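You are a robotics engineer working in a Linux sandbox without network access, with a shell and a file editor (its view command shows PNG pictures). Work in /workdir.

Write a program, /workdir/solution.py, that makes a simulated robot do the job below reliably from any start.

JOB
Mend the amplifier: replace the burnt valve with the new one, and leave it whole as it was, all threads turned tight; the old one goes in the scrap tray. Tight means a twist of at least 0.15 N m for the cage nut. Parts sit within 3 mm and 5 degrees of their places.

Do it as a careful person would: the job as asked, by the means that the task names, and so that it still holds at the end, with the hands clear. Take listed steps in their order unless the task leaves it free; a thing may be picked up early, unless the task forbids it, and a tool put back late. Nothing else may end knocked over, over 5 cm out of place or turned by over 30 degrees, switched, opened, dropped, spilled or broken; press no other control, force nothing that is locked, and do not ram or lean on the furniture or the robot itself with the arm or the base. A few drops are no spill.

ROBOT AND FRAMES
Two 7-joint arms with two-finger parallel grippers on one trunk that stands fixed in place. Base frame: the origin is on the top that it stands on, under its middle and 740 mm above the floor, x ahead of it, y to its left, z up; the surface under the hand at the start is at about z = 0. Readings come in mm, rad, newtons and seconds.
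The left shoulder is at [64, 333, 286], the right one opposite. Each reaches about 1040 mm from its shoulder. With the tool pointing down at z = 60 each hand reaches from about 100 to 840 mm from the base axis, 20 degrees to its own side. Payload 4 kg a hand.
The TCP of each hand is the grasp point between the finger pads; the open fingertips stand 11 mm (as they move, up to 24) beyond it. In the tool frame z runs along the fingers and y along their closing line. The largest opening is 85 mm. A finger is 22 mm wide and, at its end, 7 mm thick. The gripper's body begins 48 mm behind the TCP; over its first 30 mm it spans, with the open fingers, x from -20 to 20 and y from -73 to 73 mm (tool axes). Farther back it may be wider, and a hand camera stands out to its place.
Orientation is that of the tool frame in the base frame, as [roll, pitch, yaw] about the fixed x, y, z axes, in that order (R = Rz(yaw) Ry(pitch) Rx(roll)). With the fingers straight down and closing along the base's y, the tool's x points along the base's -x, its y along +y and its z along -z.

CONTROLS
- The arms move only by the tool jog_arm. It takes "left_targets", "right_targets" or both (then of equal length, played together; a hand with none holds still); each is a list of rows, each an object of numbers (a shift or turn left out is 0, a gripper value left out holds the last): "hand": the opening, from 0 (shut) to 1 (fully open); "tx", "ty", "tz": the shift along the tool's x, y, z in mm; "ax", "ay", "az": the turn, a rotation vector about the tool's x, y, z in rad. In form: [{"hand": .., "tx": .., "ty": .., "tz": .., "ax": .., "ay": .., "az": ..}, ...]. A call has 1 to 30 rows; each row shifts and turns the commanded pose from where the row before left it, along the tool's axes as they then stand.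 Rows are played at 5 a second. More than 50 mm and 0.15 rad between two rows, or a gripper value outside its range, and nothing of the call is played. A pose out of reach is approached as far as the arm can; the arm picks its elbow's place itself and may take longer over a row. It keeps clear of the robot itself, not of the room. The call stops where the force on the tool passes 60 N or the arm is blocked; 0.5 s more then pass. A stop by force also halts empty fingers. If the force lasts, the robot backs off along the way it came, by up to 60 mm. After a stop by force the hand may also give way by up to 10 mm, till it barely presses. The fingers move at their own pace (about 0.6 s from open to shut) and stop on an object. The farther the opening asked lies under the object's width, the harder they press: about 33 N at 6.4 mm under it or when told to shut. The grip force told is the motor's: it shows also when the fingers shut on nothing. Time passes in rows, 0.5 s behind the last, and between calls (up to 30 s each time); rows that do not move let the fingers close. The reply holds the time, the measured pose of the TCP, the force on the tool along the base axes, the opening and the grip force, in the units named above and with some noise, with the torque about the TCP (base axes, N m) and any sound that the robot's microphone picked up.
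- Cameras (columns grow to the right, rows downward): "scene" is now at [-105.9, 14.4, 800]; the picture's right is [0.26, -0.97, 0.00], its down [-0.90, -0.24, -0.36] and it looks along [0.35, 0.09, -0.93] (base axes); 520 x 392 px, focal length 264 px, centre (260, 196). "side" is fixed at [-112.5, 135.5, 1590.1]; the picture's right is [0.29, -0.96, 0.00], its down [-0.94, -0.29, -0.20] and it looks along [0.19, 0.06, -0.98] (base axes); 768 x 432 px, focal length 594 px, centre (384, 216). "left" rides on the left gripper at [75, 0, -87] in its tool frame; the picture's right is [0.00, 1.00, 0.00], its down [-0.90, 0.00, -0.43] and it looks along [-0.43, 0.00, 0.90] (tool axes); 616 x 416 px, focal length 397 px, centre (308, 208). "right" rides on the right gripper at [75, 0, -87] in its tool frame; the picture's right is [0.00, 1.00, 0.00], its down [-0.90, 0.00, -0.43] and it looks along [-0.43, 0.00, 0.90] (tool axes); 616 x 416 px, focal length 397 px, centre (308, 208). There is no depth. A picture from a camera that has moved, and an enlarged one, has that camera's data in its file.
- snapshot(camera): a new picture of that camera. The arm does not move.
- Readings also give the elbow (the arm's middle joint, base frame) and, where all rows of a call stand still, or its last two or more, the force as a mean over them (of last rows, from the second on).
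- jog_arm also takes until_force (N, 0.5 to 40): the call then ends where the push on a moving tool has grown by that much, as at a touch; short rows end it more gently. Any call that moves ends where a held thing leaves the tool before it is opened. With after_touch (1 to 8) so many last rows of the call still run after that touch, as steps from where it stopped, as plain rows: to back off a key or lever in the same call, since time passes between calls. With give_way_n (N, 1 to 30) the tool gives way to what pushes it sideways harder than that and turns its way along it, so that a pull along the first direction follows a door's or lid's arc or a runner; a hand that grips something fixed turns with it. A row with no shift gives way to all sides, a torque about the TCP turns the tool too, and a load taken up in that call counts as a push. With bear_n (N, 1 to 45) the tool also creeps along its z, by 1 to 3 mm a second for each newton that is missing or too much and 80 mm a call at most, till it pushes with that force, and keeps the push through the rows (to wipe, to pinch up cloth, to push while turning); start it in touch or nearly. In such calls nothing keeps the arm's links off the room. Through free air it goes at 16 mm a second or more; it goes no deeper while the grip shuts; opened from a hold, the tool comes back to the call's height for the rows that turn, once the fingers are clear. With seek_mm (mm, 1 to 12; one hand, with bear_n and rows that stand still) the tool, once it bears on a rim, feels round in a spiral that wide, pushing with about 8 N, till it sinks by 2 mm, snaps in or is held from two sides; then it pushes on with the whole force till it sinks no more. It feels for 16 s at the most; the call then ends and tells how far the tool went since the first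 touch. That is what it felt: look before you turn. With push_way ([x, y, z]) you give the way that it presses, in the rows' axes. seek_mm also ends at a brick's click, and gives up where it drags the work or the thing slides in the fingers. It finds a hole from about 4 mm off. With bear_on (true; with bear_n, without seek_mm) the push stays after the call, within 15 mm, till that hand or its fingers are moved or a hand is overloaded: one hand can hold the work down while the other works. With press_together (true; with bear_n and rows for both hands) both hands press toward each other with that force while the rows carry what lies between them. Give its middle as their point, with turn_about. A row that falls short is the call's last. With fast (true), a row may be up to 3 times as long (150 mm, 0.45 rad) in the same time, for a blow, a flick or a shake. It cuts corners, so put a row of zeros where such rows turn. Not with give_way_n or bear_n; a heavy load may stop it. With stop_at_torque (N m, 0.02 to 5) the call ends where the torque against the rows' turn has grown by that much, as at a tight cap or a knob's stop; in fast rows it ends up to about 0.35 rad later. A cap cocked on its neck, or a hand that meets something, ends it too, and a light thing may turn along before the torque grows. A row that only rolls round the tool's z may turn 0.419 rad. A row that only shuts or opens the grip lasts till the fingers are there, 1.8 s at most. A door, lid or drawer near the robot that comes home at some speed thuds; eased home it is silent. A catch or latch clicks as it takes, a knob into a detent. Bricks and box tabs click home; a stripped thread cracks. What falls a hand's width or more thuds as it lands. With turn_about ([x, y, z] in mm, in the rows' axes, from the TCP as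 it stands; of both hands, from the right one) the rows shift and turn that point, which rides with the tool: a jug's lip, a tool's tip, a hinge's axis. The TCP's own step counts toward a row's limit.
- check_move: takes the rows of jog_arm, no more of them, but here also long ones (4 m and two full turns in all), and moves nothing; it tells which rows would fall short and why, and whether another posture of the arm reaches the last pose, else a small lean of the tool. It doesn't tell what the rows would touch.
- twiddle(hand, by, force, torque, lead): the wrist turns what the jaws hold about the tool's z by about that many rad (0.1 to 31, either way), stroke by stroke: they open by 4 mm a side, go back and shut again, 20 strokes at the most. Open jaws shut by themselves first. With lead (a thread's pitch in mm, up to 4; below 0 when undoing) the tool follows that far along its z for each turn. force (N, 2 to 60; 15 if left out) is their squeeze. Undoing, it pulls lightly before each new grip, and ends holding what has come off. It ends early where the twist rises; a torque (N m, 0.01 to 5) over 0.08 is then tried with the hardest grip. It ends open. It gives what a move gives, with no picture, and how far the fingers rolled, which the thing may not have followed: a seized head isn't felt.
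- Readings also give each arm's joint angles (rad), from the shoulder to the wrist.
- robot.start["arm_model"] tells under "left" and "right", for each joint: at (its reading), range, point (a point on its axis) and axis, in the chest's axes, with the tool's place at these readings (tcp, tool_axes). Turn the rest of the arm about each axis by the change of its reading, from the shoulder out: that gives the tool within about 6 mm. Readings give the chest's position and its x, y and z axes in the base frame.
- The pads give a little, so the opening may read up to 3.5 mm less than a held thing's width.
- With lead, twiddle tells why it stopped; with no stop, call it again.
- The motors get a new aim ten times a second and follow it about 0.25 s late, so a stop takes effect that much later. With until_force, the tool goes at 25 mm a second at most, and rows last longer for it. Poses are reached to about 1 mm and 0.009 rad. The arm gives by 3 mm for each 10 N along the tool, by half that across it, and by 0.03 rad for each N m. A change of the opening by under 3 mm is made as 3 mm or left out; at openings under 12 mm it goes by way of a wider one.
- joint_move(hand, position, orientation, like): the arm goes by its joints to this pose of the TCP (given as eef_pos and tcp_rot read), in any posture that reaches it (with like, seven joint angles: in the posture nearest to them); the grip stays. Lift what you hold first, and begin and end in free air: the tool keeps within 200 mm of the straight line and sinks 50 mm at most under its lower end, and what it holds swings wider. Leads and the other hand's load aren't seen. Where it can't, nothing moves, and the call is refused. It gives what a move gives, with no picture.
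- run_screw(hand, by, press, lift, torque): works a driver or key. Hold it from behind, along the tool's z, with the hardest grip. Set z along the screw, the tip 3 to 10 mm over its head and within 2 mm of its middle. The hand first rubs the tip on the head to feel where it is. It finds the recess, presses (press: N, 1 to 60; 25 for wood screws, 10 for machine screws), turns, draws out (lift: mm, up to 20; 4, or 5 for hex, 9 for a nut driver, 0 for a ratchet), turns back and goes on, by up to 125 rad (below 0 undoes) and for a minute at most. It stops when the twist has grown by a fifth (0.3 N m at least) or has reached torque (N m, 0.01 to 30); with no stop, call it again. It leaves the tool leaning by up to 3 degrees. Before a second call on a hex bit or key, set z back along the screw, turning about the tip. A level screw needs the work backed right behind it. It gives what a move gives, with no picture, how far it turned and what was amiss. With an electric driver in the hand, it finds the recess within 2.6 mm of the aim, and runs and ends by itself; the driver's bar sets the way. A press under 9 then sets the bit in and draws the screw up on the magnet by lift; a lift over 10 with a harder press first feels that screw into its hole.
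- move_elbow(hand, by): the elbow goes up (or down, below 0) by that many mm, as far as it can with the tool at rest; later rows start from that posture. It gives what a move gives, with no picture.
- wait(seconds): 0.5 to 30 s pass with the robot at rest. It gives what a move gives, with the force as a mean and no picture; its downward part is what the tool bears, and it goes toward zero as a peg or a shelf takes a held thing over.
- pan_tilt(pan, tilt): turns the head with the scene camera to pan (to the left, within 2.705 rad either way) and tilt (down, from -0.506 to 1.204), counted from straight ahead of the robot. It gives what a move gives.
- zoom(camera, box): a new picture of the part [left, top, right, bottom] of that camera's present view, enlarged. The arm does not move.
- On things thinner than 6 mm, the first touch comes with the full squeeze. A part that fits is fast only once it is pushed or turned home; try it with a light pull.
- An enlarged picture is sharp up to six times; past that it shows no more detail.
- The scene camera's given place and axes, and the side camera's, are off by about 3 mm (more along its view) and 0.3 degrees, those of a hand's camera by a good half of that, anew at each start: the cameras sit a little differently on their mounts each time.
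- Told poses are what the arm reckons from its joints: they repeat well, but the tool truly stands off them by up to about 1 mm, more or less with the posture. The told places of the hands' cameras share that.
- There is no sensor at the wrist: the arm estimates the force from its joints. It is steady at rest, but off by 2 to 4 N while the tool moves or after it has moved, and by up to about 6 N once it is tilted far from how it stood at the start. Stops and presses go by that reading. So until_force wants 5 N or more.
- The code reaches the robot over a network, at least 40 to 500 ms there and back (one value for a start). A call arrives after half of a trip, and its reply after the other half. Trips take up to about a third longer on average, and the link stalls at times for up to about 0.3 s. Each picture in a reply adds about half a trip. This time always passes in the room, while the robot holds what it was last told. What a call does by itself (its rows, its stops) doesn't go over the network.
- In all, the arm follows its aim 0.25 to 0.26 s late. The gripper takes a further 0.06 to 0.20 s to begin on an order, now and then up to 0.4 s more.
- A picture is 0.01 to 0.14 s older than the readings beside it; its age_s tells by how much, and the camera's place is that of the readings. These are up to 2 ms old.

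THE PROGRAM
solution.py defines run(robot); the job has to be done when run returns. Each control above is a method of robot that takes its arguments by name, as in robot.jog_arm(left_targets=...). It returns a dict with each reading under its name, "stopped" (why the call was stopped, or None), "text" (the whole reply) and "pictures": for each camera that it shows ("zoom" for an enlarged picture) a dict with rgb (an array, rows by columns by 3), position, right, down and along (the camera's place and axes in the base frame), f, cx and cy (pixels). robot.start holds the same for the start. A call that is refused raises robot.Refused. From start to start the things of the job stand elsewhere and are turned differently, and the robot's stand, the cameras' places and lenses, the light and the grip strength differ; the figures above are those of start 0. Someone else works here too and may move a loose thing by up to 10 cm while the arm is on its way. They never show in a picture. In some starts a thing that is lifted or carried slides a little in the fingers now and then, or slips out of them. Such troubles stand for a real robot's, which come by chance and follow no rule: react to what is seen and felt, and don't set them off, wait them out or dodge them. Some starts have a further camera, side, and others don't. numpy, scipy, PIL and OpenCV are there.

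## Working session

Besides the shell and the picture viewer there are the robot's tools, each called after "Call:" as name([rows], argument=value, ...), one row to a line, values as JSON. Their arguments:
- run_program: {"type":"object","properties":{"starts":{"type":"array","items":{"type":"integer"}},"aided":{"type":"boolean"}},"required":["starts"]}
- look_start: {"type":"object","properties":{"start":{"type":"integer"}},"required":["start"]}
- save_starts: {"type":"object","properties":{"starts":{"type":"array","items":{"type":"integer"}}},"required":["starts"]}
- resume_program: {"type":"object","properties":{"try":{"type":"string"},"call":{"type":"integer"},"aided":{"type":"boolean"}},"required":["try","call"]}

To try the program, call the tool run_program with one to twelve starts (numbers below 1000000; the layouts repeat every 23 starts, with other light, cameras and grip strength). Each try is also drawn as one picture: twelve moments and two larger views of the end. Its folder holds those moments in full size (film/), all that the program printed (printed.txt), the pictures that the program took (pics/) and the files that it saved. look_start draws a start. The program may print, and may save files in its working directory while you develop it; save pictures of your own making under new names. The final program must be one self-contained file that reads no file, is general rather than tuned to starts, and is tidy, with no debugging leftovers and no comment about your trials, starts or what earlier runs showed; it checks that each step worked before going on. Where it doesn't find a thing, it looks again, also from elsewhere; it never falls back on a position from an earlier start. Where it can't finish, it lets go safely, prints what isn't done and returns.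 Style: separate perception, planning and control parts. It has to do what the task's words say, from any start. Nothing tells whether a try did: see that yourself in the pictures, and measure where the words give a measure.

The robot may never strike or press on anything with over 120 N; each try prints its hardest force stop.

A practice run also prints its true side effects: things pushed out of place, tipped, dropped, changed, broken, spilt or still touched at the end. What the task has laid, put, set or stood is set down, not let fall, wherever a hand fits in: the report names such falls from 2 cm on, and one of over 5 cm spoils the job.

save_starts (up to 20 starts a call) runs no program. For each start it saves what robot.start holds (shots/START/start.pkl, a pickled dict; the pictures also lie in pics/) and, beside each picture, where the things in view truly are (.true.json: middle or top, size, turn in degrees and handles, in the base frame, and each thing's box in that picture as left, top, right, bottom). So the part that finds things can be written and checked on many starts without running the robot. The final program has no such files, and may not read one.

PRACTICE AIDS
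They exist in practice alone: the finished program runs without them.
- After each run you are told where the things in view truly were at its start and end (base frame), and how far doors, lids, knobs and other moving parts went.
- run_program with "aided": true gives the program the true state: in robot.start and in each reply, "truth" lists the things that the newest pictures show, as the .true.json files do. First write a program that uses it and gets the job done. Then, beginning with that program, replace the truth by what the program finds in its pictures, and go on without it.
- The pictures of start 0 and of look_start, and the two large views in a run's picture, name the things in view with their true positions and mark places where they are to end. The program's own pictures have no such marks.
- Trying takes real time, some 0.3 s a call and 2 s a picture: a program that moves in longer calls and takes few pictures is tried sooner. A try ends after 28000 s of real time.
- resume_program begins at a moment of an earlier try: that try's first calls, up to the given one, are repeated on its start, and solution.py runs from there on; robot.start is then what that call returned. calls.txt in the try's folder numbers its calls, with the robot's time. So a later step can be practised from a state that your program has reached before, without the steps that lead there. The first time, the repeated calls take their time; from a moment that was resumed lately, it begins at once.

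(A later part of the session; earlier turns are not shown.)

```bash
cd /workdir/dev; sed -n 331,640p src/e_job.py; cat src/z_dev.py; cat slip.sh ts.sh
```

```text
                    thing.lean = None
                    return
            self.choose_spot(thing)
        raise Unfinished(f"the {thing.kind.name} could not be set upright")

    def set_down(self, thing, yaw=90):
        """Set the held thing on the table, at its spot or at another one if something is there."""
        for _ in range(4):
            self.carry(thing.spot[:3] + [0, 0, 30], yaw)
            self.watch_hold(self.look())
            touched = self.arm.feel(self.tcp_height(-8))
            if touched and self.held_pose()[2] > 4:
                touched = self.arm.feel(self.tcp_height(-8))
                self.watch_hold(self.look())
            if touched and self.held_pose()[2] < 8:
                thing.pose = self.held_pose() * [1, 1, 0, 1]
                self.let_go(self.arm.width + 12 if thing.lean else thing.kind.opening)
                self.loose.append(thing)
                self.arm.rise(40, step=15)
                return True
            self.arm.rise(30, step=10)
            self.choose_spot(thing)
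        raise Unfinished(f"the {thing.kind.name} could not be set down")

    def note_drop(self, thing):
        """After a slip, see whether the part has landed on its seat; otherwise it is loose somewhere below."""
        thing.pose, self.held = self.held_pose() * [1, 1, 0, 1], None
        self.loose += [thing] * (thing not in self.loose)
        thing.lean = None
        if apart(thing.pose, self.home(thing)) < 15:
            height = self.height_in_place(thing, self.hover(thing, thing.kind.rim + 45))
            if height is not None:
                thing.pose, thing.lean = self.home(thing) + [0, 0, height, 0], 0
                self.loose.remove(thing)

    def deliver(self, thing, put_down):
        """Do `put_down` with the thing in the hand, fetching it first, and again if it slips out."""
        for _ in range(5):
            try:
                if thing in self.loose:
                    self.pick_up(thing)
                elif not self.held:
                    self.arm.unwind()
                    (self.unscrew if thing.kind is NUT else self.pull_out)(thing)
                if put_down(thing):
                    return
                if thing.kind is not VALVE:
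                    self.set_down(thing)
            except Dropped:
                self.note_drop(thing)
        raise Unfinished(f"the {thing.kind.name} could not be put in its place")

    # ---- Taking apart ----

    def grasp_in_place(self, thing, yaw=None):
        kind, foot = thing.kind, thing.pose[2]
        for _ in range(3):
            self.hover(thing, foot + 40)
            thing.pose = self.home(thing) + [0, 0, foot - kind.home, 0]
            if yaw is not None:
                self.arm.move([*self.arm.aim, yaw])
            if self.descend_on(thing, None if kind.round else thing.pose[3]) and self.take_hold(thing, kind.width):
                return
            self.arm.rise(40, step=15)
        raise Unfinished(f"the {kind.name} could not be gripped")

    def pull_out(self, thing):
        """Draw a part straight up off its seat, slowly while that holds it back."""
        self.grasp_in_place(thing)
        start = self.arm.position[2]
        while self.arm.position[2] < start + 8 or self.arm.push < -8:
            if self.arm.push < -PRESS_LIMIT or self.arm.aim[2] > start + 40:
                self.arm.rise(GIVE * self.arm.push, step=2)
                self.let_go(thing.kind.opening)
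                raise Unfinished(f"the {thing.kind.name} does not come off")
            self.arm.rise(2.5)
        self.arm.rise(25, step=10)

    def unscrew(self, nut):
        """Turn a nut up, half a turn a stroke, until a light pull takes it off."""
        self.grasp_in_place(nut, stroke_range(self.home(nut))[0])
        self.held = self.arm.held_width = None
        for batch, strokes in enumerate((round(13 - 2 * (nut.pose[2] - NUT.home)), 2, 2, 4, 6)):
            for count in range(strokes):
                self.arm.stroke(-1, 21 if count else 15, sink=0 if batch else -0.5)
                if count < strokes - 1:
                    self.arm.stroke(1, 34)
            height = self.arm.position[2]
            nut.pose[2] = height - NUT.grip
            if self.take_hold(nut, NUT.width) and not self.arm.feel(height + 14, force=7, step=2):
                return
            self.arm.settle([*nut.pose[:2], height])
            self.let_go(34)
            if strokes > 0:
                self.arm.stroke(1, 34)
        raise Unfinished("the cage nut does not come off")

    def take_off(self, part):
        """Take a part off and park it. If it falls into a tight corner, it waits there until more is clear."""
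        try:
            self.deliver(part, self.set_down)
        except Unreachable:
            if part.pose[2] > 1:
                raise
            return
        if not self.seen_in_place(part, 6):
            part.lean = None
            self.find(part)

    def scrap_burnt_valve(self):
        valve = self.burnt_valve
        self.arm.unwind()
        valve.offset = find_burnt_side(self.look_over_amplifier(), self.amplifier)
        for offset in (-SOCKET, SOCKET):
            if valve.offset is None:
                valve.offset = find_burnt_side(self.hover(Thing(VALVE, offset=offset), 187), self.amplifier)
        if valve.offset is None:
            raise Unfinished("neither valve looks burnt")
        valve.pose, self.new_valve.offset = self.home(valve), valve.offset
        self.deliver(valve, self.lay_in_tray)

    def tray_seen(self, radius, swing):
        fit = locate(self.look(), TRAY.shape, self.tray.pose, radius, swing)
        if fit.support >= TRAY.support:
            self.tray.pose = fit.pose
        return fit.support >= TRAY.support

    def go_over_tray(self):
        """Go to where the camera sees the tray, and return a path into it that the arm can follow."""
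        for lookout in LOOKOUTS:
            paths = tray_paths(self.tray.pose, self.boxes(but=self.tray)) or [tray_path(self.tray.pose[:2], 160)]
            first = paths[0][0]
            self.arm.travel([*first[:2], 290], [min(first[3], 140)])
            self.arm.move(first)
            if self.tray_seen(20, 8) or self.tray_seen(120, 45):
                for path in tray_paths(self.tray.pose, self.boxes(but=self.tray))[:20]:
                    if self.arm.can_follow(path):
                        return path
                raise Unfinished("the scrap tray is out of reach")
            self.arm.move([*first[:2], 290, 140, 0, 0])
            found = find_by_colour(self.look_from_head(lookout), TRAY, is_orange, 20, 90)
            self.tray.pose = self.tray.pose if found is None else found
        raise Unfinished("the scrap tray was not found")

    def lay_in_tray(self, _valve):
        for _ in range(4):
            above, tipped, near, down = self.go_over_tray()
            planned, lowest = self.tray.pose, down[2] - 20
            self.arm.move(above, tipped, near)
            landed = self.arm.feel(lowest)
            if landed and self.arm.position[2] > 62:
                landed = self.arm.feel(lowest)
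            if landed and self.arm.position[2] < 68 and self.tray_seen(10, 4) and apart(planned, self.tray.pose) < 15:
                self.let_go(VALVE.opening)
                self.arm.move(self.arm.aim - 30 * self.arm.aim_axes[:, 2] + [0, 0, 40], step=20)
            else:
                self.arm.rise(40, step=20)
            self.arm.move(tipped, above)
            inside = not self.held and is_dark(tray_floor(self.look(), self.tray.pose)).mean() > 0.06
            self.arm.move([*above[:2], 290, 140, 0, 0])
            if inside:
                return True
            if not self.held:
                raise Unfinished("the burnt valve is not seen in the scrap tray")
        raise Unfinished("the burnt valve could not be laid in the scrap tray")

    # ---- Putting together ----

    def enter(self, part):
        """Lower the held part onto its studs, pins or socket, feeling for them. Returns whether it is on."""
        kind = part.kind
        clear = {CAGE: 200, VALVE: 145}.get(kind, kind.rim + 25)
        view = self.hover(part, clear)
        self.watch_hold(view)
        home = self.home(part)
        if kind is VALVE:
            socket = locate(view, socket_shape, home, 3)
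            home = socket.pose if socket.support > 0.6 else home
        self.bring(np.array([*home[:2], clear, home[3]]))
        self.arm.feel(self.tcp_height(kind.rim + 8), force=8, step=5)
        self.arm.sounds.clear()
        for shift in probing_offsets(1.3 if kind is VALVE else 1.7):
            self.bring(np.array([*(home[:2] + shift), max(kind.rim, self.held_pose()[2]) + 5, home[3]]))
            touched = self.arm.feel(self.tcp_height(kind.home - 8), force=14 if kind is VALVE else 6, step=2)
            self.watch_hold(self.look())
            if touched and self.held_pose()[2] < kind.entered:
                return True
            self.arm.rise(max(kind.rim - self.held_pose()[2], 0) + 1, step=5)
        self.arm.rise(15, step=5)
        return False

    def press(self):
        """Push down until something snaps in or the force is as high as it should get."""
        spot = self.arm.position[:2]
        for _ in range(40):
            if self.arm.heard("snap") or self.arm.push > PRESS_LIMIT:
                break
            self.arm.move(self.arm.aim + [*0.6 * (spot - self.arm.position[:2]), -1.5])
        return self.arm.heard("snap")

    def insert(self, part):
        """Put the held part in its place and let go. Returns False, still holding it, if it won't go on."""
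        kind = part.kind
        if not self.enter(part):
            return False
        snapped = kind in (VALVE, CAP) and self.press()
        self.let_go(min(kind.opening, 42))
        self.arm.rise(35, step=15)
        if kind in (VALVE, CAP) and not snapped:
            self.push_home(part)
        return True

    def touch_top(self, part):
        """Lay the shut fingertips on a part. Returns how far above its home it is."""
        home = self.home(part)
        seated = home[2] + part.kind.size[2] + FINGERTIP
        self.arm.move([*home[:2], seated + 20, self.arm.angles[0], 0, 0])
        self.arm.grip(0)
        self.arm.settle([*home[:2], seated + 15])
        self.arm.feel(seated - 5, step=2)
        return self.arm.position[2] - seated

    def push_home(self, part):
        """Press on the top of a part that has not snapped in."""
        done = abs(self.touch_top(part)) < 1.5 or self.press()
        self.arm.rise(35, step=5)
        if not done:
            raise Unfinished(f"the {part.kind.name} does not snap in")

    def check_home(self, part):
        """See that a part sits in its place; where the picture leaves a doubt, feel it."""
        height = self.height_in_place(part, self.look())
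        if height is None or abs(height) > 1.5:
            height = self.touch_top(part)
            self.arm.rise(35, step=15)
        if abs(height) > 2.8:
            raise Unfinished(f"the {part.kind.name} does not sit in its place")

    def screw_down(self, nut):
        """Turn a nut that sits on its stud down, until it is both low and tight."""
        tight = False
        for _ in range(8):
            self.arm.unwind()
            height = self.height_in_place(nut, self.hover(nut, NUT.home + 35))
            if height is None:
                raise Unfinished("the cage nut is not seen on its stud")
            if tight and height < 1.2:
                return
            nut.pose = self.home(nut) + [0, 0, max(height - 0.5, 0), 0]
            low, high = stroke_range(nut.pose)
            self.arm.move([*self.arm.aim, low if tight else high])
            if not self.descend_on(nut):
                continue
            if tight:
                self.arm.stroke(-1, 15)
                self.arm.grip(34)
            for _ in range(int((height - 0.8) / 0.5)):
                if self.arm.stroke(1, 21, 0.5, stop_at_torque=0.45):
                    break
                self.arm.stroke(-1, 34)
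            tight = self.arm.tighten(NUT_TORQUE)
            self.arm.grip(NUT.opening)
            self.arm.rise(35, step=15)
        raise Unfinished("the cage nut does not get tight")

    def put_in(self, part):
        self.deliver(part, self.insert)
        if part.kind is NUT:
            self.screw_down(part)
        elif part.kind is not CAP:
            self.check_home(part)

    def withdraw(self):
        """Set down what is still held, and take the hand away."""
        if self.held:
            self.choose_spot(self.held)
            self.set_down(self.held)
        place, yaw, _ = RESTS["right"]
        self.arm.travel(place, [yaw], height=290, opening=FULL_OPENING)


def run(robot):
    job = Job(robot)
    steps = job.steps()
    try:
        while steps:
            _, action, *arguments = steps[0]
            action(*arguments)
            steps.pop(0)
    except (Unfinished, Dropped, robot.Refused) as reason:
        print(f"Stopped: {reason}. Not done: {'; '.join(step[0] for step in steps)}.")
    try:
        job.withdraw()
    except (Unfinished, Dropped, robot.Refused) as reason:
        print(f"The hand could not be withdrawn: {reason}.")
    if not steps:
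        print("The amplifier is mended.")


# ---------------- development logging ----------------
import builtins, json, functools, traceback
np.set_printoptions(precision=1, suppress=True, linewidth=220)
_log = open('log.txt', 'w'); _state = dict(truth=[], n=0, job=None, clock=0, depth=0)
def log(*a): builtins.print(*a, file=_log, flush=True)
def _near(name, X):
    c = [t for t in _state['truth'] if name in t['name'] and 'centre' in t]
    if not c: return None
    t = min(c, key=lambda t: np.linalg.norm(np.array([*t['centre'][:2], t['foot_top_z'][0]])-X[:3]))
    return np.array([*t['centre'][:2], t['foot_top_z'][0]])-X[:3], t['tilt']
class _Robot:
    def __init__(s, r): s.r = r; s.start = r.start; s.Refused = r.Refused; s.n = 0
    def __getattr__(s, name):
        def f(**k):
            s.n += 1
            try: r = getattr(s.r, name)(**k)
            except s.Refused as e: log('  REFUSED', name, e); raise
            if 'truth' in r: _state['truth'] = r['truth']
            if 'right_eef_pos' in r and name != 'check_move':
                _state['clock'] = r['clock']; g = lambda k: np.array(r['right_'+k])
                extra = [l for l in r['text'].split('\n') if not l.startswith(('left_', 'right_', 'chest', 'head', 'clock', 'stopped')) and 'joints allow' not in l]
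                log(f"  #{s.n} [{r['clock']}] {name} {len(k.get('right_targets', []))}{[x for x in k if 'targets' not in x] or ''} p={g('eef_pos')} F={g('ft_force')} Mz={g('moment')[2]} w={g('gripper_width')} g={g('finger_force')} q={g('joint angles')}", (r['stopped'] or '')[:110], extra or '')
            elif name == 'check_move': log(f'  #{s.n} check_move', {k: v for k, v in r.items() if 'short' in k}, r['text'][:200].replace('\n', ' | '))
            else:
                _state['n'] += 1; log(f'  #{s.n} {name}', k, 'pic', _state['n'])
                p = list(r['pictures'].values())[0]; d = {k: np.asarray(v).tolist() for k, v in p.items() if k != 'rgb'}; j = _state['job']
                d.update(truth=r.get('truth', []), mount=j.mount.tolist(), tcp=j.arm.position.tolist(), R=j.arm.axes.tolist(), width=j.arm.width, amp=None if j.amplifier is None else j.amplifier.tolist())
                from PIL import Image
                Image.fromarray(p['rgb']).save(f"s{_state['n']:03d}.png"); json.dump(d, open(f"s{_state['n']:03d}.json", 'w'))
            return r
        return f
def _fmt(x):
    if isinstance(x, Thing): return f'<{x.kind.name} {x.pose} lean={x.lean}>'
    if isinstance(x, Grasp): return 'Grasp'+str(np.array(x, float))
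    if isinstance(x, Kind): return x.name
    if isinstance(x, View): return 'view'
    if isinstance(x, Fit): return f'{x.pose} s={x.support:.2f}'
    if callable(x): return getattr(x, '__name__', 'f')
    if isinstance(x, (tuple, list)): return '('+', '.join(_fmt(y) for y in x)+')'
    if isinstance(x, float): return f'{x:.2f}'
    return str(x)
_NAMES = dict(nut_shape='cage nut', cap_shape='clamp cap', clamp_shape='valve clamp', cage_shape='valve cage', valve_shape='new valve', tray_shape='scrap tray')
def _wrap_fit(f):
    def g(view, shape, guess, *a):
        r = f(view, shape, guess, *a); t = _near(_NAMES.get(shape.__name__, '??'), r.pose)
        log(f"FIT {f.__name__} pic{_state['n']} {shape.__name__} {_fmt(a[:2])} d={r.pose-guess} -> {_fmt(r)}", f'truth-fit={t[0]} tilt {t[1]}' if t else ''); return r
    return g
_locate, _recognise = locate, recognise
locate, locate_height = _wrap_fit(locate), _wrap_fit(locate_height)
def recognise(view, kind, guess, radius):
    global locate
    keep, locate = locate, _locate
    try: r = _recognise(view, kind, guess, radius)
    finally: locate = keep
    t = _near({CLAMP: 'valve clamp', CAGE: 'valve cage', VALVE: ' valve'}.get(kind, kind.name), r[0].pose)
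    if r[0].support > 0.6 or view.mm_per_pixel(guess) < 0.7: log(f"REC pic{_state['n']} {kind.name} -> {_fmt(r[0])} m={r[0].merit:.0f} lean={r[1]}", f'truth-fit={t[0]} tilt {t[1]}' if t else '')
    return r
def _wrap(name, f):
    @functools.wraps(f)
    def g(*a, **k):
        args = a[1:] if isinstance(a[0], Job) else a[:1]
        log(f"CALL {name} {_fmt(args)[:150]}")
        try: r = f(*a, **k)
        except Exception as e: log('RAISE', name, type(e).__name__, e); raise
        j = _state['job']
        if r is not None or j.held: log(f'RET {name}', _fmt(r)[:150] if r is not None else '', f'held={j.held_pose()} lever={j.lever}' if j.held else '')
        return r
    return g
for _n in 'take_off put_in scrap_burnt_valve measure_amplifier find sightings identify reach_for set_right note_drop pick_up set_down take_hold enter press push_home touch_top screw_down go_over_tray lay_in_tray check_home withdraw unscrew pull_out'.split():
    if hasattr(Job, _n): setattr(Job, _n, _wrap(_n, getattr(Job, _n)))
for _n in 'parking_pose find_burnt_side'.split(): globals()[_n] = _wrap(_n, globals()[_n])
_init = Job.__init__
def _job_init(s, robot): _state['job'] = s; _init(s, robot)
Job.__init__ = _job_init
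_run = run
def run(robot):
    try: _run(_Robot(robot))
    except Exception: log(traceback.format_exc()); raise
    j = _state['job']; log('END', _state['clock'], 'mount', j.mount[:3], np.degrees(j.mount[3:])*10, 'amp', j.amplifier)
#!/bin/sh
# slip.sh "PLAN dict" seed
cd /workdir/dev && ./build.sh slip && python3 - "$1" "${2:-0}" <<'PY'
import sys
s=open('/workdir/solution.py').read().replace('PLAN_PLACEHOLDER', sys.argv[1]+'\nSEED = '+sys.argv[2])
open('/workdir/solution.py','w').write(s)
PY
#!/bin/sh
for d in /workdir/runs/$1*; do echo "== $(basename $d)"; grep -E "TEST|RET reach_for|RET identify|RET sightings|CALL set_right|RAISE (find|reach_for|set_right|set_down|pick_up)|RET take_hold F|held thing left" $d/log.txt | sed -E 's/RET //g; s/held=.*//; s/CALL set_right.*/SR/; s/reach_for Grasp//; s/identify True/L/; s/identify False/l/; s/sightings \(\)/s/; s/sightings.*/S/; s/.*held thing left.*/SLIP/; s/(foot [0-9]+)[.0-9]*/\1/; s/TEST //; s/\.( |\])/\1/g; s/ +/ /g' | cut -c1-90 | awk '{printf "%s", $0 " "} /^ok/{print ""}'; echo; done
```

```bash
cd /workdir/dev; cat t40.py; echo ------; cat t41.py; echo -----; cat tests/slip.py; cat util.py | head -40; ls ../runs | tail -30
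```

```text
import sys,time
from util import *
from per import *
from geo import *
def pics_after(run, pat='TEST drop|held thing left'):
    import re
    L=open(f'../runs/{run}/log.txt').read().split('\n')
    i=max(k for k,l in enumerate(L) if re.search(pat,l))
    return [int(l.split('pic')[-1]) for l in L[i:] if 'snapshot' in l]
if __name__=='__main__':
  ims=[]
  for run,name,kind in (('038_start1','valve cage',CAGE),('038_start9','valve cage',CAGE),('039_start42','valve cage',CAGE),('038_start3','valve clamp',CLAMP),('037_start36','valve clamp',CLAMP)):
    for n in pics_after(run):
        d=load(f'../runs/{run}/s{n:03d}'); v=View(d,np.array(d['mount']))
        t=[t for t in d['truth'] if t['name']==name]
        t0=time.time(); fit,lean=recognise_tumbled(v,kind); dt=time.time()-t0
        p=np.r_[fit.pose+[0,0,kind.middle,0],lean]; c=p[:3]+orientation(p)@[0,0,kind.size[2]/2-kind.middle]
        print(run,n,len(list(metal_bars(v,TUMBLES[kind][1]))),'%.1fs'%dt,'s=%.2f m=%.0f'%fit[1:],p, (np.array(t[0]['centre'])-c, proj(d,t[0]['centre']).round()) if t else '')
------
from t40 import *
for run,name in [(f'038_start{k}','burnt valve') for k in (0,4,5,6,7)]+[('038_start8','new valve'),('038_start9','new valve')]:
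    out=[]
    for n in pics_after(run):
        d=load(f'../runs/{run}/s{n:03d}'); v=View(d,np.array(d['mount']))
        t=[t for t in d['truth'] if t['name']==name]
        if not t: continue
        c=np.array(t[0]['centre']); 
        if not v.shows(v.project(c)[None]+[[-30,-30],[30,30]]).all() or not off_fingers(v,v.project(c)): continue
        z=55 if c[2]>50 else 0
        fit=max((locate(v,POSTURES[VALVE][90],np.array([c[0]+5,c[1]-5,z,y]),25,45,True) for y in (0,90,180,270)),key=lambda f:f.merit)
        mid=shifted(fit.pose,-10)
        out.append('%d:%.2f/%.0f/%.0f'%(n,fit.support,apart(mid,c),fit.pose[3]))
    print(run,' '.join(out))
-----


# ---------------- development test: open the fingers during a carry, as a stand-in for a slip ----------------
PLAN = PLAN_PLACEHOLDER
_jog = Arm.jog
_slip = dict(rng=None, done=set())
def _jog_with_drop(arm, rows, **options):
    job = _state['job']
    if _slip['rng'] is None:
        _slip['rng'] = np.random.default_rng(SEED + int(abs(arm.robot.start['right_eef_pos'][1]) * 10 + arm.robot.start['pictures']['scene']['f'] * 100))
    rng = _slip['rng']
    if job.held and arm.held_width and not options and len(rows) >= 10:
        thing = job.held
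        key = (id(thing), _slip.get('phase'))
        if key not in _slip['done']:
            _slip['done'].add(key)
            if rng.random() < PLAN.get((thing.kind.name, _slip.get('phase')), 0):
                k = int(rng.integers(1, min(12, len(rows) - 4)))
                rows = [dict(r) for r in rows[:k + 3]]
                rows[k]['hand'] = (arm.width + 14) / 85
                arm.call('jog_arm', right_targets=rows)
                arm.call('jog_arm', right_targets=[{'hand': 0}])
                arm.call('wait', seconds=1.0)
                arm.reset_aim(); arm.held_width = None
                log('TEST drop', thing.kind.name, _slip.get('phase'), 'row', k, 'at', arm.position, arm.sounds[-2:])
                raise Dropped
    return _jog(arm, rows, **options)
Arm.jog = _jog_with_drop
def _phase(name, phase):
    f = getattr(Job, name)
    def g(*a, **k):
        _slip['phase'] = phase
        return f(*a, **k)
    setattr(Job, name, g)
_phase('take_off', 'off'); _phase('put_in', 'in'); _phase('scrap_burnt_valve', 'off')
import numpy as np, cv2, json, pickle, glob
from PIL import Image
np.set_printoptions(precision=2, suppress=True, linewidth=200)
def load(path):
    base=path[:-4] if path.endswith('.png') else path
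    d=json.load(open(base+'.json')); d['rgb']=np.array(Image.open(base+'.png').convert('RGB')); return d
def proj(p,X):
    X=np.asarray(X,float)-np.array(p['position'])
    z=X@np.array(p['along'])
    return np.stack([p['cx']+p['f']*(X@np.array(p['right']))/z, p['cy']+p['f']*(X@np.array(p['down']))/z],-1)
def ortho(p,z,x0,x1,y0,y1,res):
    xs=np.arange(x1,x0,-res); ys=np.arange(y1,y0,-res)
    X=np.stack([*np.meshgrid(xs,ys,indexing='ij'),np.full((len(xs),len(ys)),z)],-1)
    uv=(proj(p,X)-0.5).astype(np.float32)
    return cv2.remap(p['rgb'],uv[...,0],uv[...,1],cv2.INTER_LINEAR)
def sheet(ims,cols,out='/tmp/m.png'):
    h=max(i.shape[0] for i in ims); w=max(i.shape[1] for i in ims)
    W=np.zeros((h*((len(ims)+cols-1)//cols),w*cols,3),np.uint8)
    for k,i in enumerate(ims):
        if i.ndim==2: i=np.dstack([i]*3)
        W[h*(k//cols):h*(k//cols)+i.shape[0],w*(k%cols):w*(k%cols)+i.shape[1]]=i
    Image.fromarray(W).save(out)
037_start36
037_start37
037_start40
038_start0
038_start1
038_start2
038_start3
038_start4
038_start5
038_start6
038_start7
038_start8
038_start9
039_start41
039_start42
039_start43
039_start44
039_start45
039_start46
039_start47
039_start48
039_start49
039_start50
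039_start51
039_start52
040_start42
041_start42
042_start19
042_start6
042_start7
```

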